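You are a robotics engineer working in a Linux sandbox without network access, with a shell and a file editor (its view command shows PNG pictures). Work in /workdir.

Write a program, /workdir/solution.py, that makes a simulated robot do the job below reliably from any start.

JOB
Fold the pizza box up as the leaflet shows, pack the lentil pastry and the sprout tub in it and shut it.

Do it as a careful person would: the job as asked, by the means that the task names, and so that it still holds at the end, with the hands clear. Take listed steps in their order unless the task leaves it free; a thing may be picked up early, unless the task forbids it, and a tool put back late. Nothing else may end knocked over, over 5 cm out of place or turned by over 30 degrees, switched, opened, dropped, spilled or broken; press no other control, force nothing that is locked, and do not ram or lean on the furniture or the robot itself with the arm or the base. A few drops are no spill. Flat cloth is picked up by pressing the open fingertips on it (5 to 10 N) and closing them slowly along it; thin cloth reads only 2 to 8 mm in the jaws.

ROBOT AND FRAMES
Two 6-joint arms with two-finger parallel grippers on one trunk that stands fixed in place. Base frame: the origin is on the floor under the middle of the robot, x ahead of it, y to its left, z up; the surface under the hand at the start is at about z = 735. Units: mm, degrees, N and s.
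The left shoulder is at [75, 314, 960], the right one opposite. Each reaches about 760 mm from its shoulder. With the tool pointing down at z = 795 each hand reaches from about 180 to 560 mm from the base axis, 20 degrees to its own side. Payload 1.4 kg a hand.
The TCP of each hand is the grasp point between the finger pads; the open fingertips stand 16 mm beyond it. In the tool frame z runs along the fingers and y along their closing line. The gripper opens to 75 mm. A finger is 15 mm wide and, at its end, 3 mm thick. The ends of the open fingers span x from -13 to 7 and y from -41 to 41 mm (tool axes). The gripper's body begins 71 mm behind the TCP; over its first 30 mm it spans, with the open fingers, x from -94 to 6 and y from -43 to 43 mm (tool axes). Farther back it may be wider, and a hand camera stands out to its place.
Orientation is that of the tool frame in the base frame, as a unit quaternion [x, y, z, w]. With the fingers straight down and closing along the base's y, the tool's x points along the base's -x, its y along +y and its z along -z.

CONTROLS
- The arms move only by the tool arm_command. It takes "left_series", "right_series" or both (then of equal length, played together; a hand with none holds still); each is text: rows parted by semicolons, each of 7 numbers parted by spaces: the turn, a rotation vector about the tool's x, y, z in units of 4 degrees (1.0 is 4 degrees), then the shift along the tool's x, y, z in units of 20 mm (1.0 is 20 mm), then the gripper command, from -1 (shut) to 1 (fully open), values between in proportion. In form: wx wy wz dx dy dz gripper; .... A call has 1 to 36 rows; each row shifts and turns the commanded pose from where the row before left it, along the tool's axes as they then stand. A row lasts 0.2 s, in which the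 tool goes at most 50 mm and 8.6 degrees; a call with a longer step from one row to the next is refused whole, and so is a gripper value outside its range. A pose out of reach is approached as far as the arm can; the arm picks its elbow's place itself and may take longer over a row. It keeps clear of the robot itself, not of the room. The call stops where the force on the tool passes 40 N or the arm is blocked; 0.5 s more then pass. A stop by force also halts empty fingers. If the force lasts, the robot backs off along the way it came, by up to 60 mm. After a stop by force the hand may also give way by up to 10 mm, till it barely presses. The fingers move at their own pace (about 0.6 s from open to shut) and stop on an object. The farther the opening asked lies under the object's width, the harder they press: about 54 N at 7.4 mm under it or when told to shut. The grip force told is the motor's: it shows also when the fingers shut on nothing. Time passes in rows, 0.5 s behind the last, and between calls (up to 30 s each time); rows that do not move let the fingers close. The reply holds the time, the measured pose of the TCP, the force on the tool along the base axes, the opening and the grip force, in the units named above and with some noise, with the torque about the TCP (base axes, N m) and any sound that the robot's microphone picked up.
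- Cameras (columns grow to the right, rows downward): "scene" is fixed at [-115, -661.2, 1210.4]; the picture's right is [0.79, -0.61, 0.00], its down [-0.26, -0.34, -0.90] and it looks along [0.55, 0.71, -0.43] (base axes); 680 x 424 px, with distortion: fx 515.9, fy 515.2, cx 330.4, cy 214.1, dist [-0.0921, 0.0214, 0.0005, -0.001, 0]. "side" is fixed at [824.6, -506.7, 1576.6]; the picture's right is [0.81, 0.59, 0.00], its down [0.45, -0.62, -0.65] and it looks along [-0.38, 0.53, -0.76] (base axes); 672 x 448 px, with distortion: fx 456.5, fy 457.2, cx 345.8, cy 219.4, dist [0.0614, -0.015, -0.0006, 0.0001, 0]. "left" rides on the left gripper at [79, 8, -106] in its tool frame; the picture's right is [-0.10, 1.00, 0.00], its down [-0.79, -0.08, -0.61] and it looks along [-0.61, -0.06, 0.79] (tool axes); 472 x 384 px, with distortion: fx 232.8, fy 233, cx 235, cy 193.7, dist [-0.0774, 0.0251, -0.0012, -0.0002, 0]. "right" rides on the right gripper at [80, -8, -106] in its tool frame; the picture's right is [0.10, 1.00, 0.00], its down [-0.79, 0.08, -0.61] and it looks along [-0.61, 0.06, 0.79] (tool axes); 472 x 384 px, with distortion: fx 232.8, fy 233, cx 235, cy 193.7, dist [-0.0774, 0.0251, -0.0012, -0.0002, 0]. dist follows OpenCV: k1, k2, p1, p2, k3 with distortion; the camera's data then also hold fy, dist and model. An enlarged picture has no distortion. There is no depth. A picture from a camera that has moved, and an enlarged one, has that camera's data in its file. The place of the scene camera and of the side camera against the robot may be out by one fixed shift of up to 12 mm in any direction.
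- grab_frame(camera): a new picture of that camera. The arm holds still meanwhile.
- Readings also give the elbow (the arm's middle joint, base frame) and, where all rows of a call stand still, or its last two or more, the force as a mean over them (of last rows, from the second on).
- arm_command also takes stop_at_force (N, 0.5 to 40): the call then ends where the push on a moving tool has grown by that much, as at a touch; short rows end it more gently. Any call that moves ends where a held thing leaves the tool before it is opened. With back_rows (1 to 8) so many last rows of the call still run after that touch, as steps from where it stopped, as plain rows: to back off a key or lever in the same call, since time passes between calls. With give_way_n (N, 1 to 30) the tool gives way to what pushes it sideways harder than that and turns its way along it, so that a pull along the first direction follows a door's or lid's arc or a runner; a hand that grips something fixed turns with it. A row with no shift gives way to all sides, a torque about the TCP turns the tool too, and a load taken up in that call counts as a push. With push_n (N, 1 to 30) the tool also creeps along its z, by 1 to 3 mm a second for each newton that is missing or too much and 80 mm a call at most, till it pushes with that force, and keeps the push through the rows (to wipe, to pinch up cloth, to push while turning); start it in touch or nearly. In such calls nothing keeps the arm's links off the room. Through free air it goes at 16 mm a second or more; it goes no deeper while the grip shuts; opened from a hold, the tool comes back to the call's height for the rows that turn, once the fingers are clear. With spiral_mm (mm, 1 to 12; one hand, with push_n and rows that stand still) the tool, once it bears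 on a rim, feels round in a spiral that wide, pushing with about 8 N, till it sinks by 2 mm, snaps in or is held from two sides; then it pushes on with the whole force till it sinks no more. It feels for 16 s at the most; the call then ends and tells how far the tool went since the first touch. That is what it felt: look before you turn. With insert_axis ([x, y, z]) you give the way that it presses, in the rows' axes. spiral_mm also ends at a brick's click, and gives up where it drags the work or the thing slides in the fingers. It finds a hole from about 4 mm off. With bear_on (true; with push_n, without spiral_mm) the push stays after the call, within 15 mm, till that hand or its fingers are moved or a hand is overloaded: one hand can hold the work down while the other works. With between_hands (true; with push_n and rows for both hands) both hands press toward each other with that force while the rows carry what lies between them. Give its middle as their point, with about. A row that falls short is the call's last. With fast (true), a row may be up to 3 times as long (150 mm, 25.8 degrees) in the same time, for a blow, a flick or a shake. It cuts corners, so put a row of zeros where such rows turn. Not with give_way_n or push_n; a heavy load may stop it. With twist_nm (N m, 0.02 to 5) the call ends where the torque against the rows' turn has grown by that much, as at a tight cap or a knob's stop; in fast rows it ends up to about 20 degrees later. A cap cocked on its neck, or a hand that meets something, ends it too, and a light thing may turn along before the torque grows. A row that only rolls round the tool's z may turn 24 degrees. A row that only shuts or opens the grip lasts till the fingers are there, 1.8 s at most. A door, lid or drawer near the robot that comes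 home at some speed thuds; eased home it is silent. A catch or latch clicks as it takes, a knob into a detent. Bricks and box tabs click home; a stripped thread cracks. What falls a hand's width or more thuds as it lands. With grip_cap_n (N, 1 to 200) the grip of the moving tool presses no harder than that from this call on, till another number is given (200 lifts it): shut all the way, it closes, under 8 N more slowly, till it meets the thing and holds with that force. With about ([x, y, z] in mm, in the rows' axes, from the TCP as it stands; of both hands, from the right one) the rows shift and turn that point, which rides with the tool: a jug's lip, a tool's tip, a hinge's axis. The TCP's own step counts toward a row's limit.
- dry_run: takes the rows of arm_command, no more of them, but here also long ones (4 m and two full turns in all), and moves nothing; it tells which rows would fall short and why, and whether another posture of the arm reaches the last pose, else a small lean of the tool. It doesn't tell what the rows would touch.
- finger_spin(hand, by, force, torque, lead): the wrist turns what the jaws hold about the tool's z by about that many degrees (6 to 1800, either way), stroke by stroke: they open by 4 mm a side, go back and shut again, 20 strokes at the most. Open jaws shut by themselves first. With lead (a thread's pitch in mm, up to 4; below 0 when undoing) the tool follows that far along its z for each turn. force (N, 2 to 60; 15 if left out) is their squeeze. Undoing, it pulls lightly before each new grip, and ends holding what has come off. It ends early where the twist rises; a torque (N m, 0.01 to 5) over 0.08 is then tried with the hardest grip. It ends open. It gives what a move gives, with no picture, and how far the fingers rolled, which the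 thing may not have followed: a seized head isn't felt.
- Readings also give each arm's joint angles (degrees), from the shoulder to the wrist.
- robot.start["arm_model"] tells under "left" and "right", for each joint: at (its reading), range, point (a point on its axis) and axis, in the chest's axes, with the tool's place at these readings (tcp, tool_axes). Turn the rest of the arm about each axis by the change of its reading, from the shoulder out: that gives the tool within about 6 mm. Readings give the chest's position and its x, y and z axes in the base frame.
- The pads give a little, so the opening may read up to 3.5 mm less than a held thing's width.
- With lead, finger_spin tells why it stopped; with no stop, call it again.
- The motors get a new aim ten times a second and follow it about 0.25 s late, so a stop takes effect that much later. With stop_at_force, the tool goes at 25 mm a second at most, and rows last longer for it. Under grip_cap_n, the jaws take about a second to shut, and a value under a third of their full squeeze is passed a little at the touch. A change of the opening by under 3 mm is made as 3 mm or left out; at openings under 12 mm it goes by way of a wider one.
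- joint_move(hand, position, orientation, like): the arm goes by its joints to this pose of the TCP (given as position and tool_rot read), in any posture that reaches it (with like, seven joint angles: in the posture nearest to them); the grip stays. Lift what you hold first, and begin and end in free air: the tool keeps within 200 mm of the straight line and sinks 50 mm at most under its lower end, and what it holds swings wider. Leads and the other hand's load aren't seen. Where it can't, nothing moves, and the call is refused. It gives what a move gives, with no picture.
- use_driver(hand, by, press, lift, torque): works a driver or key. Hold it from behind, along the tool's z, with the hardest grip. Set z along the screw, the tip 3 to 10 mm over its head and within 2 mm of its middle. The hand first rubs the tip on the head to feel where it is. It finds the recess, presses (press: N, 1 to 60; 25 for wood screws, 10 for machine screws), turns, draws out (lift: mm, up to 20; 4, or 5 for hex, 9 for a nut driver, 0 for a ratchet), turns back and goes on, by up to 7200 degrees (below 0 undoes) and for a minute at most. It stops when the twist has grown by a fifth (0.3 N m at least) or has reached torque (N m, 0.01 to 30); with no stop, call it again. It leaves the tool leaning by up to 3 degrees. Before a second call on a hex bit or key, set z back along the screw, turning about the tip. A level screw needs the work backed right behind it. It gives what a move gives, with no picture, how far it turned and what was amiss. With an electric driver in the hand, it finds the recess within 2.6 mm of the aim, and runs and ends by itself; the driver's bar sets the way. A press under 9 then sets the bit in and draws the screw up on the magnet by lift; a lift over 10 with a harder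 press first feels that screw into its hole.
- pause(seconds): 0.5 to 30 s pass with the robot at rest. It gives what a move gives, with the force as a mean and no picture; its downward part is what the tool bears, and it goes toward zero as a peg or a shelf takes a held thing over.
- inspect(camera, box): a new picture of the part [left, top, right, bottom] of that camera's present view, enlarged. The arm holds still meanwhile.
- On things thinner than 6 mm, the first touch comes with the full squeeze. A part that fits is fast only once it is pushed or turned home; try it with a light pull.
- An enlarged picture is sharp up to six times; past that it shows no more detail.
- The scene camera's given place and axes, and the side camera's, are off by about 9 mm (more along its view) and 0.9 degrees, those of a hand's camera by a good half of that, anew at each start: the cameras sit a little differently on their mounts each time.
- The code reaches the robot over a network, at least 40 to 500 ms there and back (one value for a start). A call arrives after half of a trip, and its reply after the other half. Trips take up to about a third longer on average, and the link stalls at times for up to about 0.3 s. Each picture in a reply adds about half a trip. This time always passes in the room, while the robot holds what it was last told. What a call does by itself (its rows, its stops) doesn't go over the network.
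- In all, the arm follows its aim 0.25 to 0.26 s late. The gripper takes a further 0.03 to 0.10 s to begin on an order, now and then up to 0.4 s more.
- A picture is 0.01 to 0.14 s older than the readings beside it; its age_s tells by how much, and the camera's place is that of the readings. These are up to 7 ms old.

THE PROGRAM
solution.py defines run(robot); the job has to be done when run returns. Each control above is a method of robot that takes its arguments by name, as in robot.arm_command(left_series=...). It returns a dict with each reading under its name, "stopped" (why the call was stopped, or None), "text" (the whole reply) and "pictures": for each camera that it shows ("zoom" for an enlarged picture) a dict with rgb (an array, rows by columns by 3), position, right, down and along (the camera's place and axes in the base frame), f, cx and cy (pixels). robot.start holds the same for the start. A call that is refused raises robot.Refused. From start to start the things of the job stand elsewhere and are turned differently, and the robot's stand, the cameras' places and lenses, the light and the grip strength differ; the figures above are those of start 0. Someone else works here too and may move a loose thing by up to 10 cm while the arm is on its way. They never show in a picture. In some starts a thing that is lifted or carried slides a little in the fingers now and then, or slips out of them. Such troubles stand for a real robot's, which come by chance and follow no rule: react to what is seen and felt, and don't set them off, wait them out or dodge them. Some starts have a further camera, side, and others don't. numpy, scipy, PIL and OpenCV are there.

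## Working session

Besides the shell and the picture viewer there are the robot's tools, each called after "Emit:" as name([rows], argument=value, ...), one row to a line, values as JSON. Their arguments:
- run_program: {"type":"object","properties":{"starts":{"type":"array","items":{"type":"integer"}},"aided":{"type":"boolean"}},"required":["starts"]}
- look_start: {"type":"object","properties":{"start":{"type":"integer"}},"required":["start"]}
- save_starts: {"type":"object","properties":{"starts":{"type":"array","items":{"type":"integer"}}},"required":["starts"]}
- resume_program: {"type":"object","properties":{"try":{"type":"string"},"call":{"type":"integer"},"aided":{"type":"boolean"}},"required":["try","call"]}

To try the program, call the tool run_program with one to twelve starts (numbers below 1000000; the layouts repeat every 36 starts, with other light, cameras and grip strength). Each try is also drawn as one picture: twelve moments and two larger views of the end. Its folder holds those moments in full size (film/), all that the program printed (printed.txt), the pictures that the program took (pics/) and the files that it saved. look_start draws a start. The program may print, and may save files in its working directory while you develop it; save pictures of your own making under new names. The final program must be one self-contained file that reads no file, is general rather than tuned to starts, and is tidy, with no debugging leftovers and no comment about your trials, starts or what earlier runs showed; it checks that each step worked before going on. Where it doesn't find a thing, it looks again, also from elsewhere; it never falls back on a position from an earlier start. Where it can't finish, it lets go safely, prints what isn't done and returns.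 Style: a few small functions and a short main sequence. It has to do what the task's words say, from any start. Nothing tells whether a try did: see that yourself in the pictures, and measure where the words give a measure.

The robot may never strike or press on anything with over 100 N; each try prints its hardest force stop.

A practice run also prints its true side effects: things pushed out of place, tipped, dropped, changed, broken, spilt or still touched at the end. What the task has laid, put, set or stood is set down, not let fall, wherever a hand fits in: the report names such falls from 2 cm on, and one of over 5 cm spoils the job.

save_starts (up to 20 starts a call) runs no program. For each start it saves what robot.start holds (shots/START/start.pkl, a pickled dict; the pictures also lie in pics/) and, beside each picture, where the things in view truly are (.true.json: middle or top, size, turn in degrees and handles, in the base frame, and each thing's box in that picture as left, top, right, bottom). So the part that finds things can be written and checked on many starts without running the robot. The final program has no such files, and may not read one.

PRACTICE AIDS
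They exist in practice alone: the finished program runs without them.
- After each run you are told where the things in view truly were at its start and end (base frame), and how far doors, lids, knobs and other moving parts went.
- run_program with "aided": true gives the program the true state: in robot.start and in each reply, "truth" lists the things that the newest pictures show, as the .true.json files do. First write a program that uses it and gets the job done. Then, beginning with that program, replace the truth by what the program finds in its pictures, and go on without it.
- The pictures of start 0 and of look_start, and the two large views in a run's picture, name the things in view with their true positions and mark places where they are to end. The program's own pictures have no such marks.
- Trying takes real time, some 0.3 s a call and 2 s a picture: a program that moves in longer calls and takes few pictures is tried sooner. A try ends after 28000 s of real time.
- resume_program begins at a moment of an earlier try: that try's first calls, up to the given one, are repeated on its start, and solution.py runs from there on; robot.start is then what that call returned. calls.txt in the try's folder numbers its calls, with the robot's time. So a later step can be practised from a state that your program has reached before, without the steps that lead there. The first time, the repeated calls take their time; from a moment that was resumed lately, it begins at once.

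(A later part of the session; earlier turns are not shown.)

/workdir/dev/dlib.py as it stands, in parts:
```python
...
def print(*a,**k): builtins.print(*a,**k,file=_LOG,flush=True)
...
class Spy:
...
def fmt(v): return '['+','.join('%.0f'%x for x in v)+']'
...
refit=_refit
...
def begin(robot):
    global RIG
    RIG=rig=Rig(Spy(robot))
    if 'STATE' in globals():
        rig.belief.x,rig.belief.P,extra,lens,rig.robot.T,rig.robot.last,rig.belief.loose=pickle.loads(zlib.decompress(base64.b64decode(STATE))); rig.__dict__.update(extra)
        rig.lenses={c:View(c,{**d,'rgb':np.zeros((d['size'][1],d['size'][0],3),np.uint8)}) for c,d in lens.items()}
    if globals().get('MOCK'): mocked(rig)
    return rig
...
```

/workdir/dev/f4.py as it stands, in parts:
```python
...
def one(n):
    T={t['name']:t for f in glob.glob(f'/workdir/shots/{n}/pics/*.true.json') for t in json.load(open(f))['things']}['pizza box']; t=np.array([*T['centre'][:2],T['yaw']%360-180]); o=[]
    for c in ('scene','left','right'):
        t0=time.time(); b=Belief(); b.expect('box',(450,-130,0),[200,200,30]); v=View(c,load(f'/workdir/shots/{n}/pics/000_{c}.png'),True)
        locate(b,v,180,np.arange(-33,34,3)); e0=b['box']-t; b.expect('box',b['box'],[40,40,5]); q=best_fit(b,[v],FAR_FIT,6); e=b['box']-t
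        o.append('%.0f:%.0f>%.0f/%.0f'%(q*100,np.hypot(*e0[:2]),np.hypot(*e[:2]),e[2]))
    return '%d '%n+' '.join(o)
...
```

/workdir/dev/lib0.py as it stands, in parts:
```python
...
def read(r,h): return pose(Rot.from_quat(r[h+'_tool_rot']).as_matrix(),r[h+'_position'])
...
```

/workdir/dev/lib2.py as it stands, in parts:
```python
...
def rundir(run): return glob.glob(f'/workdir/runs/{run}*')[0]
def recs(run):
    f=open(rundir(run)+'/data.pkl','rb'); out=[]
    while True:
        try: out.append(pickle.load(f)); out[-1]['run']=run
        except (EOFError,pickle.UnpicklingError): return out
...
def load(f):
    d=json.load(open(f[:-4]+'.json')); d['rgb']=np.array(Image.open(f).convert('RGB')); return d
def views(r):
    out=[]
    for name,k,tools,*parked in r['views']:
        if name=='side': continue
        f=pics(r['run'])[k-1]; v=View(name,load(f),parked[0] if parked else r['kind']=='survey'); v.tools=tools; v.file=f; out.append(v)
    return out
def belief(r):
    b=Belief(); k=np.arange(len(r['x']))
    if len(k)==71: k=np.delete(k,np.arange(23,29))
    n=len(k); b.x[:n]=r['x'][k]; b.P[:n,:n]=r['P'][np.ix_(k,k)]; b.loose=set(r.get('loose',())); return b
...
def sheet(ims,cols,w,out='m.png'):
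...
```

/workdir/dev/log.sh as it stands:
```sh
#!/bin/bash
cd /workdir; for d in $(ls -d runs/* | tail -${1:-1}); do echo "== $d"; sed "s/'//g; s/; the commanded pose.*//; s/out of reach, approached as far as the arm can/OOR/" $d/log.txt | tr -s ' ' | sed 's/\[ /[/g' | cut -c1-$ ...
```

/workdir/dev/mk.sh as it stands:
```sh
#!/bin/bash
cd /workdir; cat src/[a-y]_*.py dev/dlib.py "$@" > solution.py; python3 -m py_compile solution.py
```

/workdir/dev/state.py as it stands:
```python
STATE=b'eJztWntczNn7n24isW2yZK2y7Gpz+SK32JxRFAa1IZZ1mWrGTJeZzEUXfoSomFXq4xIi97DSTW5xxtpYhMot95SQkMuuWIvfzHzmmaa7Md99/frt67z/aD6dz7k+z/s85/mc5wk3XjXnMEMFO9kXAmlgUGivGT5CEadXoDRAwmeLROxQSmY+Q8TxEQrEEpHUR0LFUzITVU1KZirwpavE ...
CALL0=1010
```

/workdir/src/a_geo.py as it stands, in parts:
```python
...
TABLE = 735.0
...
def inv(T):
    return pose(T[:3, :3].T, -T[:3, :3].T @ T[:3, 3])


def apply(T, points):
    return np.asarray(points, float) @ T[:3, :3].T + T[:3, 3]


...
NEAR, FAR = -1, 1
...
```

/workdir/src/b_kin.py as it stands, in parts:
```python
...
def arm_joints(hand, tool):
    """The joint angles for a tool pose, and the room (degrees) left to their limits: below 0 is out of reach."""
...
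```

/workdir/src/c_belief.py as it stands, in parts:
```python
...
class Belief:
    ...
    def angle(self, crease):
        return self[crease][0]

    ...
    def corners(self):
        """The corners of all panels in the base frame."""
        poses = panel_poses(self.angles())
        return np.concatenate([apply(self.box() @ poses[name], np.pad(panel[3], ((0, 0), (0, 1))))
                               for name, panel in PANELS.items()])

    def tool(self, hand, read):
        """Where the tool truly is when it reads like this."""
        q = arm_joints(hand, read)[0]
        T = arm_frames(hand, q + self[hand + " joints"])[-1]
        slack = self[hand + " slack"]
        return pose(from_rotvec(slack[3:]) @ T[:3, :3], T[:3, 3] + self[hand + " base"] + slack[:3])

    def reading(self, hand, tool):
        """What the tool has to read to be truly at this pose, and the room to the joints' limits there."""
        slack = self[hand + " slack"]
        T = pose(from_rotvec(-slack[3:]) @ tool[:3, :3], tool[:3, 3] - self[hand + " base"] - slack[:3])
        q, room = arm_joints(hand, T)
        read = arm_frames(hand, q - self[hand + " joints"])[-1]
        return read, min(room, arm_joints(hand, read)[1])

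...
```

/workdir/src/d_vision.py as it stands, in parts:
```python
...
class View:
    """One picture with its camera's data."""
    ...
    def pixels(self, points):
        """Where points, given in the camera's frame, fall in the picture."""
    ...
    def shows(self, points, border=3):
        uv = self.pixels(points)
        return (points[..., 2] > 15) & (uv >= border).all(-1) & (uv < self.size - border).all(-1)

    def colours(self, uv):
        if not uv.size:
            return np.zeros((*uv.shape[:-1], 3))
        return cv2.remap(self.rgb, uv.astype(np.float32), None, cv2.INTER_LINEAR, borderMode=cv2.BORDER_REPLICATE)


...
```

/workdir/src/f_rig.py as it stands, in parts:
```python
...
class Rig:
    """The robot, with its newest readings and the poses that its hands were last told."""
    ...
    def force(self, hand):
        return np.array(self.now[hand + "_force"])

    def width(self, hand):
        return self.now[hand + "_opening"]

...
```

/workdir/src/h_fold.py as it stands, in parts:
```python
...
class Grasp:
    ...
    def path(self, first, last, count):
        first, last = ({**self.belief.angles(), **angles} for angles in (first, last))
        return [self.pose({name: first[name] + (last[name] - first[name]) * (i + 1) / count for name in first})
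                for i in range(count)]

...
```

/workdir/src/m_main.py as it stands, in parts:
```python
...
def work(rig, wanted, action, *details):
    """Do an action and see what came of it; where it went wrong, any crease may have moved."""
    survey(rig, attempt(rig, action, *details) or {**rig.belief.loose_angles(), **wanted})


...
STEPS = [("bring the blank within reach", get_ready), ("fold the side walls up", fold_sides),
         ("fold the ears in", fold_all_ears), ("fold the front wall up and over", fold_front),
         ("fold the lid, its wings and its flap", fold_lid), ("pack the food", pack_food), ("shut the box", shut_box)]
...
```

Emit:
run_program(starts=[14,31,13,2], aided=true)

```text
start 14: the program ran to its end; ended at 1418 s after 839 calls; force stops 0; side effects: none; picture: runs/072_start14/film.png
truly, at the start (base frame, mm): pizza box middle [383.0, -71.0, 736.0], turned -167.0 degrees; lentil pastry middle [280.0, 239.0, 749.0], turned -62.0 degrees; pizza box inside top [383.0, -72.0, 738.0], turned -167.0 degrees; sprout tub middle [401.0, 179.0, 752.0], turned -101.0 degrees; pizza box lid flap middle [459.0, -394.0, 736.0], turned to 0.0 degrees (shut 90.0, open 0.0); pizza box right lid wing middle [337.0, -317.0, 736.0], turned to 0.0 degrees (shut 90.0, open 0.0); pizza box lid middle [434.0, -291.0, 736.0], turned to 0.0 degrees (shut 90.0, open 0.0); pizza box inner wall middle [344.0, 95.0, 736.0], turned to 0.0 degrees (shut 90.0, open 0.0); pizza box wall top middle [350.0, 69.0, 736.0], turned to -0.0 degrees (shut 90.0, open 0.0); pizza box front wall middle [356.0, 42.0, 736.0], turned to -0.0 degrees (shut 90.0, open 0.0); pizza box right front ear middle [248.0, 18.0, 736.0], turned to -0.0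 degrees (shut 90.0, open 0.0); pizza box left lid wing middle [533.0, -271.0, 736.0], turned to 0.0 degrees (shut 90.0, open 0.0); pizza box right back ear middle [301.0, -208.0, 736.0], turned to 0.0 degrees (shut 90.0, open 0.0); pizza box left front ear middle [463.0, 69.0, 736.0], turned to -0.0 degrees (shut 90.0, open 0.0); pizza box back wall middle [409.0, -183.0, 736.0], turned to -0.0 degrees (shut 90.0, open 0.0); pizza box right side middle [275.0, -96.0, 736.0], turned to 0.0 degrees (shut 90.0, open 0.0)
truly, at the end (base frame, mm): pizza box middle [384.0, -59.0, 736.0], turned 179.0 degrees; lentil pastry middle [347.0, -64.0, 752.0], turned -91.0 degrees; pizza box inside top [384.0, -61.0, 738.0], turned 179.0 degrees; sprout tub middle [417.0, -41.0, 755.0], turned -126.0 degrees; pizza box wall top middle [385.0, 29.0, 785.0], turned to 86.9 degrees (shut 90.0, open 0.0); pizza box front wall middle [386.0, 33.0, 761.0], turned to 89.4 degrees (shut 90.0, open 0.0); pizza box right front ear middle [328.0, 30.0, 761.0], turned to 89.6 degrees (shut 90.0, open 0.0); pizza box inner wall middle [385.0, 25.0, 761.0], turned to 92.2 degrees (shut 90.0, open 0.0); pizza box lid flap middle [385.0, 21.0, 762.0], turned to 86.3 degrees (shut 90.0, open 0.0); pizza box back wall middle [382.0, -152.0, 761.0], turned to 87.4 degrees (shut 90.0, open 0.0); pizza box right back ear middle [323.0, -147.0, 761.0], turned to 89.5 degrees (shut 90.0, open 0.0); pizza box left front ear middle [443.0, 28.0, 761.0], turned to 89.6 degrees (shut 90.0, open 0.0); pizza box left back ear middle [442.0, -149.0, 761.0], turned to 89.4 degrees (shut 90.0, open 0.0); pizza box lid middle [384.0, -66.0, 783.0], turned to 93.4 degrees (shut 90.0, open 0.0); pizza box right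 lid wing middle [302.0, -62.0, 764.0], turned to 90.0 degrees (shut 90.0, open 0.0); pizza box right side middle [297.0, -58.0, 761.0], turned to 89.4 degrees (shut 90.0, open 0.0)
truly, parts that move: pizza box lid flap turns from 90 (shut) to 0 (open) degrees: 0 at the start, -18 to 117.1 on the way, 86.3 at the end; pizza box right lid wing turns from 90 (shut) to 0 (open) degrees: 0 at the start, 0 to 158.5 on the way, 90 at the end; pizza box lid turns from 90 (shut) to 0 (open) degrees: 0 at the start, -3 to 93.4 on the way, 93.4 at the end; pizza box inner wall turns from 90 (shut) to 0 (open) degrees: 0 at the start, -0.1 to 110.4 on the way, 92.2 at the end; pizza box wall top turns from 90 (shut) to 0 (open) degrees: -0 at the start, -0 to 98.3 on the way, 86.9 at the end; pizza box front wall turns from 90 (shut) to 0 (open) degrees: -0 at the start, -2.5 to 91.1 on the way, 89.4 at the end; pizza box right front ear turns from 90 (shut) to 0 (open) degrees: -0 at the start, -16.9 to 137.9 on the way, 89.6 at the end; pizza box left lid wing turns from 90 (shut) to 0 (open) degrees: 0 at the start, 0 to 158 on the way, 90.8 at the end

start 31: the program ran to its end; ended at 1330 s after 857 calls; force stops 2, the hardest at 45 N; side effects: none; picture: runs/072_start31/film.png
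truly, at the start (base frame, mm): pizza box middle [528.0, -180.0, 736.0], turned 171.0 degrees; lentil pastry middle [453.0, 108.0, 749.0], turned -116.0 degrees; pizza box inside top [527.0, -181.0, 738.0], turned 171.0 degrees; sprout tub middle [574.0, 137.0, 752.0], turned -114.0 degrees; pizza box right front ear middle [437.0, -46.0, 736.0], turned to -0.0 degrees (shut 90.0, open 0.0); pizza box right side middle [418.0, -162.0, 736.0], turned to 0.0 degrees (shut 90.0, open 0.0); pizza box right back ear middle [400.0, -276.0, 736.0], turned to 0.0 degrees (shut 90.0, open 0.0); pizza box inner wall middle [554.0, -12.0, 736.0], turned to 0.0 degrees (shut 90.0, open 0.0); pizza box wall top middle [550.0, -38.0, 736.0], turned to -0.0 degrees (shut 90.0, open 0.0); pizza box front wall middle [546.0, -65.0, 736.0], turned to -0.0 degrees (shut 90.0, open 0.0); pizza box back wall middle [509.0, -294.0, 736.0], turned to -0.0 degrees (shut 90.0, open 0.0); pizza box right lid wing middle [392.0, -390.0, 736.0], turned to 0.0 degrees (shut 90.0, open 0.0); pizza box lid middle [492.0, -403.0, 736.0], turned to 0.0 degrees (shut 90.0, open 0.0); pizza box left side middle [637.0, -197.0, 736.0], turned to 0.0 degrees (shut 90.0, open 0.0); pizza box left front ear middle [655.0, -81.0, 736.0], turned to -0.0 degrees (shut 90.0, open 0.0); pizza box left back ear middle [619.0, -311.0, 736.0], turned to 0.0 degrees (shut 90.0, open 0.0)
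truly, at the end (base frame, mm): pizza box middle [385.0, -51.0, 736.0], turned 179.0 degrees; lentil pastry middle [347.0, -58.0, 752.0], turned 87.0 degrees; pizza box inside top [385.0, -53.0, 738.0], turned 179.0 degrees; sprout tub middle [419.0, -35.0, 755.0], turned -141.0 degrees; pizza box wall top middle [387.0, 37.0, 785.0], turned to 85.3 degrees (shut 90.0, open 0.0); pizza box front wall middle [387.0, 41.0, 761.0], turned to 89.4 degrees (shut 90.0, open 0.0); pizza box inner wall middle [387.0, 34.0, 761.0], turned to 93.8 degrees (shut 90.0, open 0.0); pizza box right front ear middle [329.0, 39.0, 761.0], turned to 89.6 degrees (shut 90.0, open 0.0); pizza box lid flap middle [387.0, 29.0, 762.0], turned to 87.0 degrees (shut 90.0, open 0.0); pizza box back wall middle [383.0, -143.0, 761.0], turned to 88.1 degrees (shut 90.0, open 0.0); pizza box left front ear middle [444.0, 36.0, 761.0], turned to 89.6 degrees (shut 90.0, open 0.0); pizza box right back ear middle [323.0, -138.0, 761.0], turned to 90.4 degrees (shut 90.0, open 0.0); pizza box left back ear middle [443.0, -140.0, 761.0], turned to 90.4 degrees (shut 90.0, open 0.0); pizza box lid middle [385.0, -58.0, 783.0], turned to 92.8 degrees (shut 90.0, open 0.0); pizza box right lid wing middle [303.0, -53.0, 764.0], turned to 89.9 degrees (shut 90.0, open 0.0); pizza box right side middle [298.0, -49.0, 761.0], turned to 89.3 degrees (shut 90.0, open 0.0)
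truly, parts that move: pizza box right front ear turns from 90 (shut) to 0 (open) degrees: -0 at the start, -18.8 to 137.9 on the way, 89.6 at the end; pizza box right side turns from 90 (shut) to 0 (open) degrees: 0 at the start, 0 to 142.9 on the way, 89.3 at the end; pizza box right back ear turns from 90 (shut) to 0 (open) degrees: 0 at the start, -18.8 to 160.8 on the way, 90.4 at the end; pizza box inner wall turns from 90 (shut) to 0 (open) degrees: 0 at the start, 0 to 110.6 on the way, 93.8 at the end; pizza box wall top turns from 90 (shut) to 0 (open) degrees: -0 at the start, -0.1 to 98.4 on the way, 85.3 at the end; pizza box front wall turns from 90 (shut) to 0 (open) degrees: -0 at the start, -2.9 to 91 on the way, 89.4 at the end; pizza box back wall turns from 90 (shut) to 0 (open) degrees: -0 at the start, -1.9 to 90.5 on the way, 88.1 at the end; pizza box right lid wing turns from 90 (shut) to 0 (open) degrees: 0 at the start, 0 to 158.7 on the way, 89.9 at the end

start 13: the program ran to its end; ended at 1555 s after 865 calls; force stops 1, the hardest at 48 N; side effects: none; picture: runs/072_start13/film.png
truly, at the start (base frame, mm): pizza box middle [473.0, -244.0, 736.0], turned 174.0 degrees; lentil pastry middle [352.0, 35.0, 749.0], turned -63.0 degrees; pizza box inside top [473.0, -246.0, 738.0], turned 174.0 degrees; sprout tub middle [543.0, 70.0, 752.0], turned -60.0 degrees; pizza box right side middle [363.0, -233.0, 736.0], turned to 0.0 degrees (shut 90.0, open 0.0); pizza box right back ear middle [351.0, -347.0, 736.0], turned to 0.0 degrees (shut 90.0, open 0.0); pizza box back wall middle [461.0, -359.0, 736.0], turned to -0.0 degrees (shut 90.0, open 0.0); pizza box right front ear middle [375.0, -116.0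, 736.0], turned to -0.0 degrees (shut 90.0, open 0.0); pizza box right lid wing middle [349.0, -462.0, 736.0], turned to 0.0 degrees (shut 90.0, open 0.0); pizza box front wall middle [485.0, -129.0, 736.0], turned to -0.0 degrees (shut 90.0, open 0.0); pizza box lid middle [450.0, -469.0, 736.0], turned to 0.0 degrees (shut 90.0, open 0.0); pizza box left side middle [583.0, -256.0, 736.0], turned to 0.0 degrees (shut 90.0, open 0.0); pizza box left back ear middle [571.0, -370.0, 736.0], turned to 0.0 degrees (shut 90.0, open 0.0); pizza box wall top middle [488.0, -102.0, 736.0], turned to -0.0 degrees (shut 90.0, open 0.0); pizza box inner wall middle [491.0, -75.0, 736.0], turned to 0.0 degrees (shut 90.0, open 0.0); pizza box left lid wing middle [549.0, -483.0, 736.0], turned to 0.0 degrees (shut 90.0, open 0.0)
truly, at the end (base frame, mm): pizza box middle [387.0, -48.0, 736.0], turned -179.0 degrees; lentil pastry middle [351.0, -53.0, 752.0], turned -91.0 degrees; pizza box inside top [387.0, -49.0, 738.0], turned -179.0 degrees; sprout tub middle [422.0, -31.0, 755.0], turned -76.0 degrees; pizza box wall top middle [385.0, 41.0, 785.0], turned to 85.9 degrees (shut 90.0, open 0.0); pizza box front wall middle [385.0, 44.0, 761.0], turned to 89.4 degrees (shut 90.0, open 0.0); pizza box inner wall middle [385.0, 37.0, 761.0], turned to 93.2 degrees (shut 90.0, open 0.0); pizza box lid flap middle [385.0, 33.0, 763.0], turned to 86.5 degrees (shut 90.0, open 0.0); pizza box right front ear middle [328.0, 40.0, 761.0], turned to 89.6 degrees (shut 90.0, open 0.0); pizza box back wall middle [388.0, -140.0, 761.0], turned to 87.4 degrees (shut 90.0, open 0.0); pizza box left front ear middle [443.0, 42.0, 761.0], turned to 89.6 degrees (shut 90.0, open 0.0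); pizza box right back ear middle [328.0, -137.0, 761.0], turned to 89.6 degrees (shut 90.0, open 0.0); pizza box left back ear middle [448.0, -135.0, 761.0], turned to 89.6 degrees (shut 90.0, open 0.0); pizza box lid middle [387.0, -55.0, 783.0], turned to 93.2 degrees (shut 90.0, open 0.0); pizza box right lid wing middle [305.0, -53.0, 765.0], turned to 90.8 degrees (shut 90.0, open 0.0); pizza box right side middle [300.0, -49.0, 761.0], turned to 89.3 degrees (shut 90.0, open 0.0)
truly, parts that move: pizza box right side turns from 90 (shut) to 0 (open) degrees: 0 at the start, 0 to 143.5 on the way, 89.3 at the end; pizza box right back ear turns from 90 (shut) to 0 (open) degrees: 0 at the start, -16.2 to 161.1 on the way, 89.6 at the end; pizza box back wall turns from 90 (shut) to 0 (open) degrees: -0 at the start, -2.8 to 90.5 on the way, 87.4 at the end; pizza box right front ear turns from 90 (shut) to 0 (open) degrees: -0 at the start, -15.9 to 137.2 on the way, 89.6 at the end; pizza box right lid wing turns from 90 (shut) to 0 (open) degrees: 0 at the start, 0 to 159.2 on the way, 90.8 at the end; pizza box front wall turns from 90 (shut) to 0 (open) degrees: -0 at the start, -0.1 to 90.8 on the way, 89.4 at the end; pizza box lid turns from 90 (shut) to 0 (open) degrees: 0 at the start, -1.2 to 93.2 on the way, 93.2 at the end; pizza box left side turns from 90 (shut) to 0 (open) degrees: 0 at the start, 0 to 146.6 on the way, 89.3 at the end

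start 2: the program ran to its end; ended at 1414 s after 819 calls; force stops 0; side effects: none; picture: runs/072_start2/film.png
truly, at the start (base frame, mm): pizza box middle [405.0, -171.0, 736.0], turned 173.0 degrees; lentil pastry middle [358.0, 93.0, 749.0], turned -82.0 degrees; pizza box inside top [405.0, -172.0, 738.0], turned 173.0 degrees; sprout tub middle [460.0, 123.0, 752.0], turned -111.0 degrees; pizza box right front ear middle [310.0, -40.0, 736.0], turned to -0.0 degrees (shut 90.0, open 0.0); pizza box inner wall middle [426.0, -2.0, 736.0], turned to 0.0 degrees (shut 90.0, open 0.0); pizza box wall top middle [423.0, -29.0, 736.0], turned to -0.0 degrees (shut 90.0, open 0.0); pizza box front wall middle [420.0, -56.0, 736.0], turned to -0.0 degrees (shut 90.0, open 0.0); pizza box right side middle [295.0, -157.0, 736.0], turned to 0.0 degrees (shut 90.0, open 0.0); pizza box right back ear middle [281.0, -271.0, 736.0], turned to 0.0 degrees (shut 90.0, open 0.0); pizza box back wall middle [391.0, -286.0, 736.0], turned to -0.0 degrees (shut 90.0, open 0.0); pizza box left front ear middle [530.0, -68.0, 736.0], turned to -0.0 degrees (shut 90.0, open 0.0); pizza box left side middle [515.0, -184.0, 736.0], turned to 0.0 degrees (shut 90.0, open 0.0); pizza box right lid wing middle [277.0, -386.0, 736.0], turned to 0.0 degrees (shut 90.0, open 0.0); pizza box left back ear middle [501.0, -299.0, 736.0], turned to 0.0 degrees (shut 90.0, open 0.0); pizza box lid middle [377.0, -395.0, 736.0], turned to 0.0 degrees (shut 90.0, open 0.0)
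truly, at the end (base frame, mm): pizza box middle [381.0, -53.0, 736.0], turned -180.0 degrees; lentil pastry middle [345.0, -59.0, 752.0], turned -93.0 degrees; pizza box inside top [381.0, -55.0, 738.0], turned -180.0 degrees; sprout tub middle [418.0, -39.0, 755.0], turned -132.0 degrees; pizza box wall top middle [381.0, 35.0, 785.0], turned to 84.7 degrees (shut 90.0, open 0.0); pizza box front wall middle [381.0, 39.0, 761.0], turned to 89.4 degrees (shut 90.0, open 0.0); pizza box back wall middle [382.0, -146.0, 761.0], turned to 87.4 degrees (shut 90.0, open 0.0); pizza box inner wall middle [381.0, 31.0, 761.0], turned to 94.4 degrees (shut 90.0, open 0.0); pizza box lid flap middle [381.0, 27.0, 763.0], turned to 86.5 degrees (shut 90.0, open 0.0); pizza box right back ear middle [322.0, -142.0, 761.0], turned to 89.5 degrees (shut 90.0, open 0.0); pizza box left front ear middle [438.0, 35.0, 761.0], turned to 89.6 degrees (shut 90.0, open 0.0); pizza box left back ear middle [441.0, -142.0, 761.0], turned to 89.4 degrees (shut 90.0, open 0.0); pizza box lid middle [381.0, -60.0, 784.0], turned to 93.2 degrees (shut 90.0, open 0.0); pizza box right lid wing middle [299.0, -58.0, 765.0], turned to 90.2 degrees (shut 90.0, open 0.0); pizza box right side middle [294.0, -54.0, 761.0], turned to 89.3 degrees (shut 90.0, open 0.0); pizza box left lid wing middle [463.0, -57.0, 765.0], turned to 89.9 degrees (shut 90.0, open 0.0)
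truly, parts that move: pizza box right front ear turns from 90 (shut) to 0 (open) degrees: -0 at the start, -11.6 to 138.3 on the way, 89.6 at the end; pizza box inner wall turns from 90 (shut) to 0 (open) degrees: 0 at the start, 0 to 110.7 on the way, 94.4 at the end; pizza box wall top turns from 90 (shut) to 0 (open) degrees: -0 at the start, -0 to 98.1 on the way, 84.7 at the end; pizza box front wall turns from 90 (shut) to 0 (open) degrees: -0 at the start, -1.3 to 90.8 on the way, 89.4 at the end; pizza box right side turns from 90 (shut) to 0 (open) degrees: 0 at the start, 0 to 141.7 on the way, 89.3 at the end; pizza box right back ear turns from 90 (shut) to 0 (open) degrees: 0 at the start, -11.8 to 160.6 on the way, 89.5 at the end; pizza box back wall turns from 90 (shut) to 0 (open) degrees: -0 at the start, -2.4 to 90.5 on the way, 87.4 at the end; pizza box left front ear turns from 90 (shut) to 0 (open) degrees: -0 at the start, -41.8 to 137.8 on the way, 89.6 at the end
```

```bash
cd /workdir; dev/log.sh 4 110
```

```text
== runs/072_start13
cal 85 off [-4,-1,0] [473,-244,-6] | pastry e[-6,10,-3] | pastry e[-4,12,-3] | drag [407,-65,-3] | cal 89 off [-5,1,0] | rwall -1 [412,-66,-3] near:13 | rwall -1 [425,-67,-3] near:23 | drag [410,-58,-2] | rwall -1 [420,-60,-2] near:29 | drag [415,-59,-1] |  # 262 stopped in row 10 (right hand): F 48 N | raise_wall: the right hand met too much resistance |  # 263 right hand OOR: row 5 (row 5: joint 4 at its end (1 is at the shoulder); short by 8.0 m | rwall -1 [528,-25,-11] near:43 | drag [404,-60,0] | rwall -1 near:75 | rwall -1 near:84 | drag [379,-55,0] | rwall 1 far:10 | rwall 1 far:22 | rwall 1 [372,-56,1] far:30 | rwall 1 far:72 | rwall 1 far:85 FFE:-10 FBE:-10 | ears -1 NBE:90 FBE:90 | ears 1 near:82 NFE:76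 FFE:76 | rfront | rfront front:34 top:17 near:79 NFE:80 far:80 FFE:81 | crease_top [372,-59,1] top:54 |  # 620 heard: click, click | roll_front front:90 top:81 inner:98 near:89 NFE:90 far:89 FFE:90 | seat_tabs top:89 inner:90 | rlid back:37 | wing -1 [450,9,-13] | wing -1 lid:3 NW:91 | wing 1 [410,11,-27] inner:94 | wing 1 flap:-7 FW:91 | flap [381,-53,0] | flap top:86 flap:63 | pack_food | move_food pastry | move_food pastry | move_food ut tub [386,-51,1] | shut [386,-47,1] back:90 lid:59 | shut back:87 lid:93 flap:86 | DONE 865 calls t 1554.1 real 838 | 
== runs/072_start14
cal 86 off [-5,10,1] [383,-71,13] | drag [394,-64,7] | drag [400,-64,4] | drag [404,-63,2] | cal 87 off [-5,10,1] | rwall -1 [407,-65,2] near:14 | rwall -1 near:23 | rwall -1 near:30 | rwall -1 [418,-65,2] near:34 | rwall -1 [430,-66,2] | drag [407,-66,0] | rwall -1 [415,-66,0] near:37 | rwall -1 near:70 | rwall -1 near:80 | rwall -1 near:85 NFE:-3 NBE:-4 | drag [376,-67,0] | rwall 1 far:4 | rwall 1 [373,-67,0] far:16 | rwall 1 far:25 | rwall 1 [376,-68,0] far:33 | rwall 1 far:36 | rwall 1 far:78 | rwall 1 far:88 FFE:-21 FBE:-21 | ears -1 NBE:90 FBE:90 | ears 1 NFE:77 FFE:76 | rfront front:30 top:20 near:80 NFE:80 far:81 FFE:80 | crease_top [370,-73,0] top:55 |  # 613 heard: click, click | roll_front front:90 top:81 inner:98 near:89 NFE:90 far:90 FFE:90 | seat_tabs top:90 inner:90 |  # 642 right hand OOR: row 8 (row 8: joint 4 at its end (1 is at the shoulder); short by 13.0 | rlid back:36 | wing -1 [450,-2,-14] | wing -1 NW:90 | wing 1 [406,-1,-28] inner:93 | wing 1 flap:-7 FW:91 | flap [380,-62,-1] | flap top:87 flap:64 | pack_food | move_food pastry | move_food pastry | move_food ut tub [383,-60,-1] | shut back:90 lid:58 | shut back:87 lid:93 flap:86 flap=62 | DONE 839 calls t 1416.8 real 785 |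 
== runs/072_start2
cal 94 off [-6,-3,-0] [405,-171,-7] | pastry e[-8,12,1] | ut tub e[-10,8,0] | ut tub e[-10,8,0] | pastry e[-0,12,1] | drag [407,-56,-2] | cal 88 off [-6,-2,0] | rwall -1 near:10 | rwall -1 [412,-58,-2] near:21 | rwall -1 [420,-59,-2] near:28 | drag [412,-56,-1] | rwall -1 [421,-57,-2] near:34 | drag [412,-55,-1] | rwall -1 [432,-58,-1] near:40 | drag [411,-55,1] | rwall -1 near:71 | rwall -1 near:80 | rwall -1 near:84 | drag [377,-54,0] | rwall 1 far:15 | rwall 1 far:25 | rwall 1 far:32 | rwall 1 far:73 | rwall 1 [380,-56,0] far:87 FFE:-19 FBE:-19 | ears -1 NBE:90 FBE:90 | ears 1 near:81 NFE:77 FFE:76 | rfront front:33 top:18 near:79 NFE:81 far:81 FFE:80 | crease_top [377,-59,0] top:53 |  # 589 heard: click, click | roll_front front:90 top:80 inner:99 near:89 NFE:90 far:89 FFE:90 | seat_tabs top:88 inner:91 | rlid back:30 lid:15 q64 back=41 lid=2 | wing -1 [453,11,-13] back=40 lid=2 | wing -1 flap:-6 NW:90 lid=8 | wing 1 [409,13,-27] inner:94 lid=9 | wing 1 top:86 FW:90 | flap [380,-50,1] | flap back:25 flap:61 | pack_food | move_food pastry | move_food pastry | pastry e[-0,10,-1] | move_food ut tub | ut tub e[-5,11,0] | shut back:90 lid:60 | shut [381,-53,0] back:87 lid:93 flap:86 | DONE 819 calls t 1412.7 real 786 | 
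== runs/072_start31
cal 82 off [-6,-1,-0] [528,-180,-9] | pastry e[-9,9,2] | ut tub e[-10,4,0] | ut tub e[-10,4,0] | drag [410,-61,-4] | cal 68 off [-8,-0,0] | rwall -1 near:16 | rwall -1 near:25 | rwall -1 [413,-62,-4] near:32 | rwall -1 near:35 | rwall -1 near:67 |  # 231 stopped in row 14 (right hand): the held thing left the tool |  # 233 stopped in row 10 (right hand): F 42 N | raise_wall: the right hand met too much resistance | rwall -1 [419,-64,-4] |  # 247 stopped in row 15 (right hand): the held thing left the tool |  # 249 stopped in row 10 (right hand): F 45 N | raise_wall: the right hand met too much resistance | rwall -1 [422,-65,-4] near:75 | drag [412,-58,-2] | rwall -1 near:84 NFE:-4 NBE:-4 | drag [384,-56,0] | rwall 1 far:9 | rwall 1 far:21 | rwall 1 far:29 | rwall 1 far:34 | rwall 1 far:40 | rwall 1 far:73 | rwall 1 far:86 FFE:-15 FBE:-15 | ears -1 NBE:90 FBE:90 | ears 1 NFE:77 FFE:76 | rfront front:32 top:18 near:79 NFE:80 far:80 FFE:80 | crease_top [381,-60,0] top:55 |  # 603 heard: click, click | roll_front front:90 top:80 inner:100 near:89 NFE:90 far:89 FFE:90 | seat_tabs top:88 inner:91 | rlid back:36 | wing -1 [455,11,-13] | wing -1 NW:90 | wing 1 [410,13,-27] inner:94 | wing 1 flap:-7 FW:91 | flap [381,-51,-1] | flap [380,-54,0] top:85 flap:62 | pack_food | move_food pastry | move_food pastry | move_food ut tub [384,-52,-1] | shut [384,-49,-1] back:90 lid:58 | shut lid:93 flap:87 NW=77 | DONE 857 calls t 1329.5 real 742 | 
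```

View /workdir/runs/072_start13/film.png

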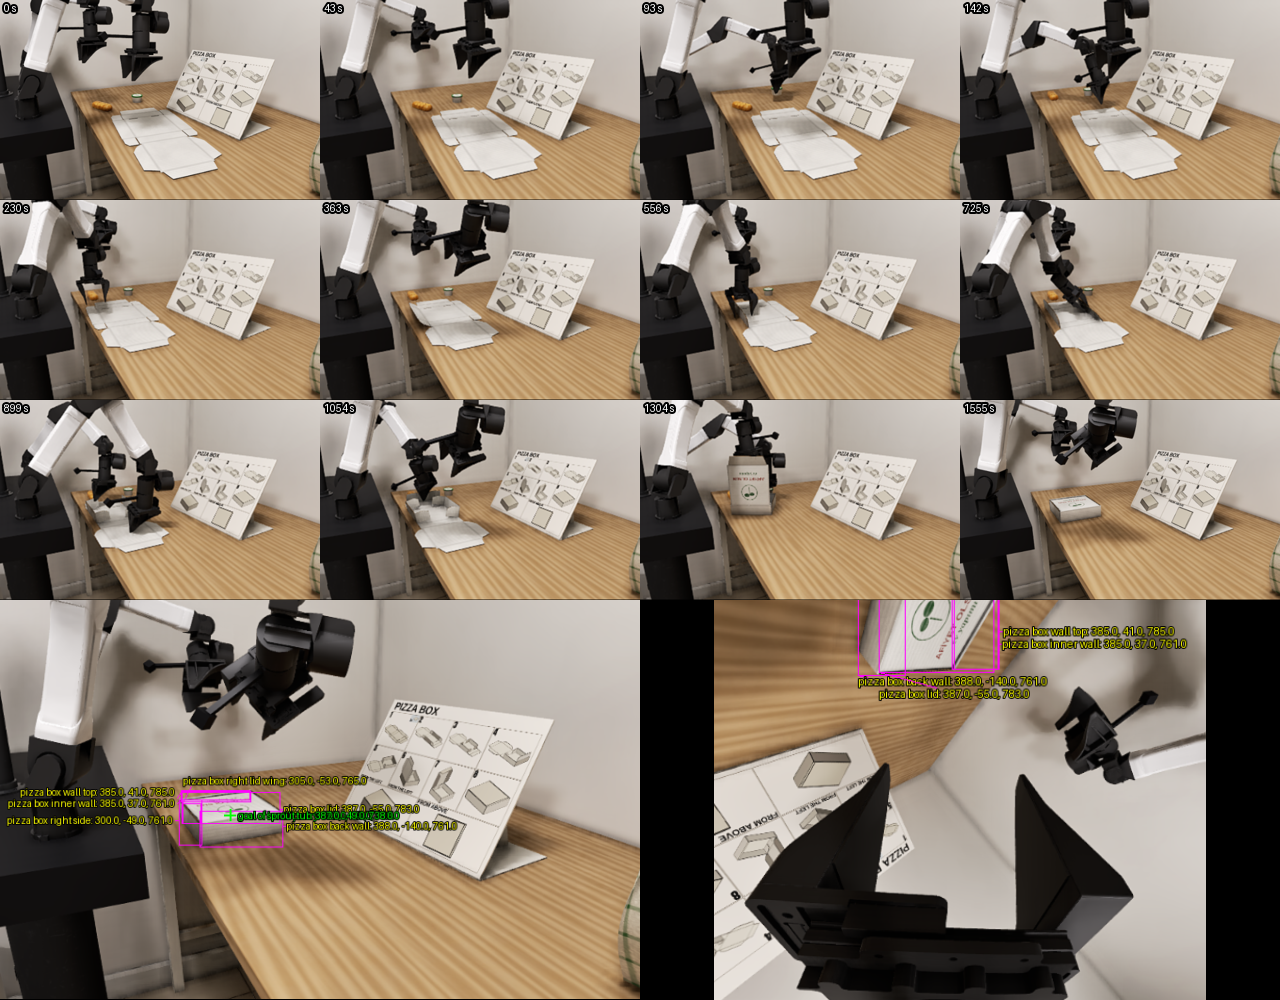

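```bash
cd /workdir; cat dev/spy.sh; dev/spy.sh 072_start13 254 264; echo; dev/spy.sh 072_start31 224 234;  dev/spy.sh 072_start31 245 250
```

```text
#!/bin/bash
# spy.sh RUN FROM TO
awk -v a=$2 -v b=$3 '$1>=a && $1<=b' /workdir/runs/$1*/spy.txt | sed "s/arm_command//; s/_series//g; s/'//g; s/\[\]$//; s/, /,/g; s/: /:/g; s/the force on the tool passed its limit at/F/" | grep -v inspect | cut -c1-${4:-130}
254 drag  {right:27} 411.4 [(r,[307.0,-64.6,812.3],[-0.9,-0.7,1.9],75.0)] 
255 drag  {right:6} 413.4 [(r,[306.1,-66.0,758.3],[-0.5,-1.3,0.6],75.0)] 
256 drag  {right:3} 414.8 [(r,[303.8,-65.8,751.3],[-4.8,0.5,15.2],74.8)] 
257 drag  {right:1} 415.8 [(r,[303.5,-65.8,750.8],[-3.6,2.2,21.6],74.8)] 
258 drag  {right:1} 416.8 [(r,[303.2,-65.6,750.6],[-3.9,-1.1,23.2],74.8)] 
259 drag  {right:4,grip_cap_n:10.5} 418.4 [(r,[308.6,-66.1,749.9],[-5.0,0.3,24.0],62.1)] 
260 drag  {right:3} 419.8 [(r,[311.5,-67.1,752.0],[-7.1,2.3,26.6],61.2)] 
261 drag  {right:5} 422.1 [(r,[328.3,-69.4,759.4],[-6.0,-0.7,15.9],42.6)] 
262 drag  {right:10,grip_cap_n:12} 424.9 [(r,[405.9,-22.5,763.0],[-16.2,-7.8,7.9],27.9)] [stopped in row 10 (right hand):F 48 N (t
263 drag  {right:6,grip_cap_n:200} 427.2 [(r,[432.7,-12.0,781.0],[-12.6,-5.4,-2.0],48.2)] [right hand out of reach,approached as f
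264 raise_wall -1  {right:2} 428.4 [(r,[403.8,-35.4,848.6],[6.9,3.9,-0.1],48.1)] 

224 raise_wall -1  {right:23} 320.0 [(r,[335.7,-70.5,818.3],[-1.0,-0.3,2.4],75.0)] 
225 raise_wall -1  {right:1} 320.8 [(r,[332.8,-75.9,816.8],[2.5,2.1,-0.6],75.0)] 
226 raise_wall -1  {right:6} 322.5 [(r,[331.3,-76.9,763.8],[0.4,0.0,1.4],75.0)] 
227 raise_wall -1  {right:1} 323.3 [(r,[332.2,-75.4,760.4],[-0.7,-1.7,0.9],75.0)] 
228 raise_wall -1  {right:3} 324.5 [(r,[330.1,-78.7,754.6],[-4.8,-0.2,19.0],74.7)] 
229 raise_wall -1  {right:1} 325.2 [(r,[330.0,-78.5,754.1],[-4.8,-1.2,26.9],74.5)] 
230 raise_wall -1  {right:1} 326.0 [(r,[330.0,-78.5,754.0],[-4.4,-0.7,27.6],74.5)] 
231 raise_wall -1  {right:14,grip_cap_n:12} 330.3 [(r,[353.7,-85.6,766.6],[1.0,0.7,2.8],25.8)] [stopped in row 14 (right hand):the
232 raise_wall -1 pause {seconds:4} 334.8 [] 
233 raise_wall -1  {right:11} 337.9 [(r,[333.1,-80.2,759.3],[1.6,1.7,5.0],64.8)] [stopped in row 10 (right hand):F 42 N (the readi
234 raise_wall -1  {right:6,grip_cap_n:200} 339.7 [(r,[332.1,-90.1,818.8],[1.4,2.0,-1.7],65.0)] 
245 raise_wall -1  {right:1} 357.6 [(r,[336.2,-79.3,754.6],[-5.1,-0.8,20.8],74.7)] 
246 raise_wall -1  {right:1} 358.3 [(r,[335.9,-79.4,754.1],[-5.0,-0.5,25.5],74.5)] 
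247 raise_wall -1  {right:15,grip_cap_n:12} 362.9 [(r,[360.7,-86.2,766.8],[0.2,0.6,3.7],25.2)] [stopped in row 15 (right hand):the
248 raise_wall -1 pause {seconds:4} 367.4 [] 
249 raise_wall -1  {right:11} 370.6 [(r,[341.9,-82.0,763.1],[0.6,0.7,4.3],64.3)] [stopped in row 10 (right hand):F 45 N (the readi
250 raise_wall -1  {right:6,grip_cap_n:200} 372.3 [(r,[346.7,-92.7,820.8],[0.4,0.6,-1.6],64.6)] 
```

```bash
cd /workdir/dev; cat > f5.py <<'E'
from lib2 import *
L=[]
for n in range(36):
    T={t['name']:t for f in glob.glob(f'/workdir/shots/{n}/pics/*.true.json') for t in json.load(open(f))['things']}['pizza box']; L.append((T['centre'][0],T['centre'][1],n))
L.sort(); print([(int(a),int(b),n) for a,b,n in L]); ims=[]
for x,y,n in L[:8]+L[-2:]:
    v=View('scene',load(f'/workdir/shots/{n}/pics/000_scene.png'))
    G=np.stack(np.meshgrid(np.arange(900.,100,-2.5),np.arange(400.,-600,-2.5),[TABLE],indexing='ij'),-1)[:,:,0]
    s=apply(inv(v.pose),G); im=np.uint8(v.colours(v.pixels(s))*v.shows(s)[...,None]).copy()
    for xx in (500,600,700): cv2.line(im,(0,int((900-xx)/2.5)),(400,int((900-xx)/2.5)),(255,0,0),1)
    cv2.putText(im,str(n),(5,20),0,.7,(0,255,0),2); ims.append(im)
sheet(ims,5,300)
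E
python3 f5.py; grep -E "^(261|262) " ../runs/072_start13/calls.txt | cut -c1-300; awk '$1==262||$1==263' ../runs/072_start13/spy.txt | cut -c100-700
```

```text
[(367, -239, 19), (383, -71, 14), (395, -236, 9), (405, -171, 2), (408, -42, 10), (409, -186, 22), (409, -45, 34), (417, -25, 32), (421, -85, 28), (425, -177, 35), (430, -190, 29), (432, -132, 33), (442, -81, 16), (443, -20, 3), (444, -94, 17), (447, -69, 6), (452, -132, 25), (452, -78, 4), (456, -83, 15), (457, -226, 20), (457, -185, 26), (457, -28, 30), (458, -24, 0), (459, -26, 8), (462, -93, 11), (463, -129, 24), (469, -141, 7), (473, -244, 13), (474, -83, 21), (476, -174, 18), (477, -187, 23), (489, -32, 27), (501, -88, 12), (508, -192, 1), (515, -180, 5), (528, -180, 31)]
261 422.1 s arm_command
262 424.9 s arm_command
6.2, -7.8, 7.9], 27.9)] ['stopped in row 10 (right hand): the force on the tool passed its limit at 48 N (the readings are from after the stop); the commanded pose is now the measured one']
2.6, -5.4, -2.0], 48.2)] ['right hand out of reach, approached as far as the arm can: row 5 (row 5: joint 4 at its end (1 is at the shoulder); short by 8.0 mm and 0.0 degrees)']
```

View /workdir/dev/m.png

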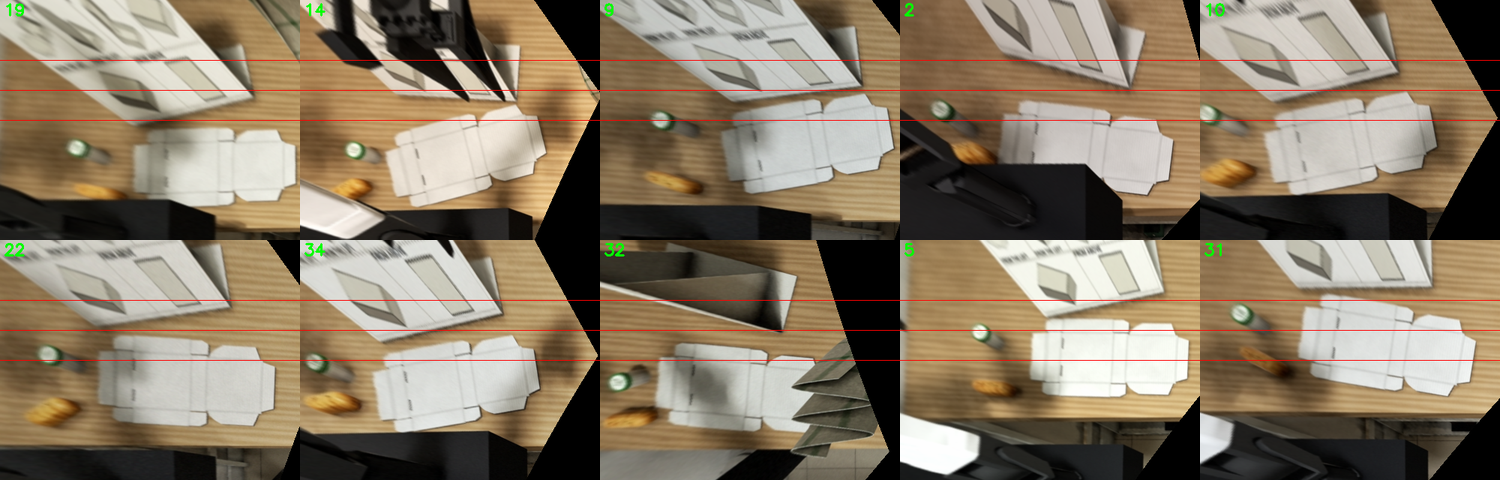

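```bash
cd /workdir; cat > dev/st2.py <<'E'
"""st2.py RUN CALL : state after the last survey at or before that call"""
import sys,base64,zlib,os
os.chdir('/workdir/dev'); sys.path.insert(0,'.')
from lib2 import *
run=sys.argv[1]; r=[r for r in recs(run) if r['kind']=='survey' and r['call']<=int(sys.argv[2])][-1]
b=belief(r); V=views(r); q=refit(b,V,r['expected'])
lens={}
for c in ('scene','right','left'):
    d=load(rundir(run)+f'/pics/000_{c}.png'); d['size']=np.array(d.pop('rgb').shape[1::-1]); lens[c]=d
T=dict(r['things']); T['pizza box']=dict(centre=[*r['truth'][0][:2],736],yaw=r['truth'][0][2]+180)
extra=dict(aim=V[0].tools,opening=dict(left=75.,right=75.),top=b.corners()[:,2].max(),clicks=2*int(b.angle('front')>85),off=b['box']-r['truth'][0])
blob=pickle.dumps((b.x,b.P,extra,lens,T,{},b.loose))
open('state.py','w').write(f"STATE={base64.b64encode(zlib.compress(blob))!r}\nCALL0={r['call']}\n"); print(rundir(run),'call',r['call'],r['tag'],'q %.2f'%q)
E
python3 dev/st2.py 072_start13 254; cat > dev/from.py <<'E'
FIRST=LASTSTEP=1
def _play(self,tracks,step=30,_old=Rig.play,**o):
    want=tracks['right'][-1][0] if 'right' in tracks else None
    try: _old(self,tracks,step,**o)
    finally:
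        if 'right' in self.busy:
            T=self.tool('right'); rd=self.belief.reading('right',want)[0]
            print(self.robot.n+CALL0,'want',fmt(want[:3,3]),'at',fmt(T[:3,3]),'q want',fmt(arm_joints('right',rd)[0]),'q',fmt(self.now['right_joint angles']),'F',fmt(self.force('right')),self.width('right'))
Rig.play=_play
def _t(rig):
    work(rig,{'near':80},raise_wall,NEAR)
STEPS[1]=('x',_t)
E
dev/mk.sh dev/state.py dev/from.py
```

```text
/workdir/runs/072_start13 call 252 drag q 0.97
```

Emit:
resume_program(try="072_start13", call=252, aided=true)

```text
start 13: the program crashed; ended at 404 s after 0 calls; force stops 0; side effects: none; picture: runs/073_start13/film.png
truly, at the start (base frame, mm): pizza box middle [473.0, -244.0, 736.0], turned 174.0 degrees; lentil pastry middle [352.0, 35.0, 749.0], turned -63.0 degrees; pizza box inside top [473.0, -246.0, 738.0], turned 174.0 degrees; sprout tub middle [543.0, 70.0, 752.0], turned -60.0 degrees; pizza box right side middle [363.0, -233.0, 736.0], turned to 0.0 degrees (shut 90.0, open 0.0); pizza box right back ear middle [351.0, -347.0, 736.0], turned to 0.0 degrees (shut 90.0, open 0.0); pizza box back wall middle [461.0, -359.0, 736.0], turned to -0.0 degrees (shut 90.0, open 0.0); pizza box right front ear middle [375.0, -116.0, 736.0], turned to -0.0 degrees (shut 90.0, open 0.0); pizza box right lid wing middle [349.0, -462.0, 736.0], turned to 0.0 degrees (shut 90.0, open 0.0); pizza box front wall middle [485.0, -129.0, 736.0], turned to -0.0 degrees (shut 90.0, open 0.0); pizza box lid middle [450.0, -469.0, 736.0], turned to 0.0 degrees (shut 90.0, open 0.0); pizza box left side middle [583.0, -256.0, 736.0], turned to 0.0 degrees (shut 90.0, open 0.0); pizza box left back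 ear middle [571.0, -370.0, 736.0], turned to 0.0 degrees (shut 90.0, open 0.0); pizza box wall top middle [488.0, -102.0, 736.0], turned to -0.0 degrees (shut 90.0, open 0.0); pizza box inner wall middle [491.0, -75.0, 736.0], turned to 0.0 degrees (shut 90.0, open 0.0); pizza box left lid wing middle [549.0, -483.0, 736.0], turned to 0.0 degrees (shut 90.0, open 0.0)
truly, at the end (base frame, mm): pizza box middle [415.0, -59.0, 737.0], turned 179.0 degrees; lentil pastry middle [352.0, 239.0, 750.0], turned -90.0 degrees; pizza box inside top [415.0, -60.0, 738.0], turned 179.0 degrees; sprout tub middle [549.0, 215.0, 752.0], turned -43.0 degrees; pizza box lid middle [409.0, -285.0, 736.0], turned to 0.0 degrees (shut 90.0, open 0.0); pizza box right lid wing middle [309.0, -286.0, 737.0], turned to 1.0 degrees (shut 90.0, open 0.0); pizza box lid flap middle [407.0, -391.0, 737.0], turned to 0.8 degrees (shut 90.0, open 0.0); pizza box inner wall middle [419.0, 111.0, 737.0], turned to -0.0 degrees (shut 90.0, open 0.0); pizza box right back ear middle [305.0, -171.0, 748.0], turned to 0.1 degrees (shut 90.0, open 0.0); pizza box left lid wing middle [510.0, -290.0, 737.0], turned to 0.7 degrees (shut 90.0, open 0.0); pizza box back wall middle [412.0, -174.0, 737.0], turned to -0.0 degrees (shut 90.0, open 0.0); pizza box right front ear middle [310.0, 61.0, 748.0], turned to -0.0 degrees (shut 90.0, open 0.0); pizza box wall top middle [418.0, 84.0, 737.0], turned to 0.7 degrees (shut 90.0, open 0.0); pizza box front wall middle [417.0, 57.0, 737.0], turned to -0.0 degrees (shut 90.0, open 0.0); pizza box left back ear middle [522.0, -176.0, 737.0], turned to 0.0 degrees (shut 90.0, open 0.0); pizza box left front ear middle [528.0, 56.0, 737.0], turned to 0.2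 degrees (shut 90.0, open 0.0)
truly, parts that move: pizza box right side turns from 90 (shut) to 0 (open) degrees: 0 at the start, 0 to 61.6 on the way, 28.7 at the end; pizza box right back ear turns from 90 (shut) to 0 (open) degrees: 0 at the start, 0 to 0.1 on the way, 0.1 at the end; pizza box back wall turns from 90 (shut) to 0 (open) degrees: -0 at the start, -0.1 to 0.3 on the way, -0 at the end; pizza box right front ear turns from 90 (shut) to 0 (open) degrees: -0 at the start, -0 to -0 on the way, -0 at the end; pizza box right lid wing turns from 90 (shut) to 0 (open) degrees: 0 at the start, 0 to 1 on the way, 1 at the end; pizza box front wall turns from 90 (shut) to 0 (open) degrees: -0 at the start, -0.1 to 0.4 on the way, -0 at the end; pizza box lid turns from 90 (shut) to 0 (open) degrees: 0 at the start, -0.3 to 0.1 on the way, 0 at the end; pizza box left side turns from 90 (shut) to 0 (open) degrees: 0 at the start, 0 to 0.3 on the way, 0.3 at the end
Traceback (most recent call last):
  File "solution.py", line 1754, in run
    rig=begin(robot); t0=time.time()
  File "solution.py", line 1737, in begin
    RIG=rig=Rig(Spy(robot))
            ~~~^^^^^^^^^^^^
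  File "solution.py", line 722, in __init__
    self.lenses = {name: View(name, robot.start["pictures"][name]) for name in ("scene", "right", "left")}
                                    ~~~~~~~~~~~~~~~~~~~~~~~^^^^^^
KeyError: 'scene'
```

```bash
cd /workdir; python3 - <<'E'
s=open('dev/dlib.py').read()
s=s.replace("""    RIG=rig=Rig(Spy(robot))
""","""    spy=Spy(robot)
    if 'STATE' in globals():
        lens=pickle.loads(zlib.decompress(base64.b64decode(STATE)))[3]
        spy.start={**spy.start,'pictures':{c:{**d,'rgb':np.zeros((d['size'][1],d['size'][0],3),np.uint8)} for c,d in lens.items()}}
    RIG=rig=Rig(spy)
""").replace("""        rig.lenses={c:View(c,{**d,'rgb':np.zeros((d['size'][1],d['size'][0],3),np.uint8)}) for c,d in lens.items()}
""","")
open('dev/dlib.py','w').write(s)
E
dev/mk.sh dev/state.py dev/from.py; wc -l src/*.py | tail -1
```

```text
 1666 total
```

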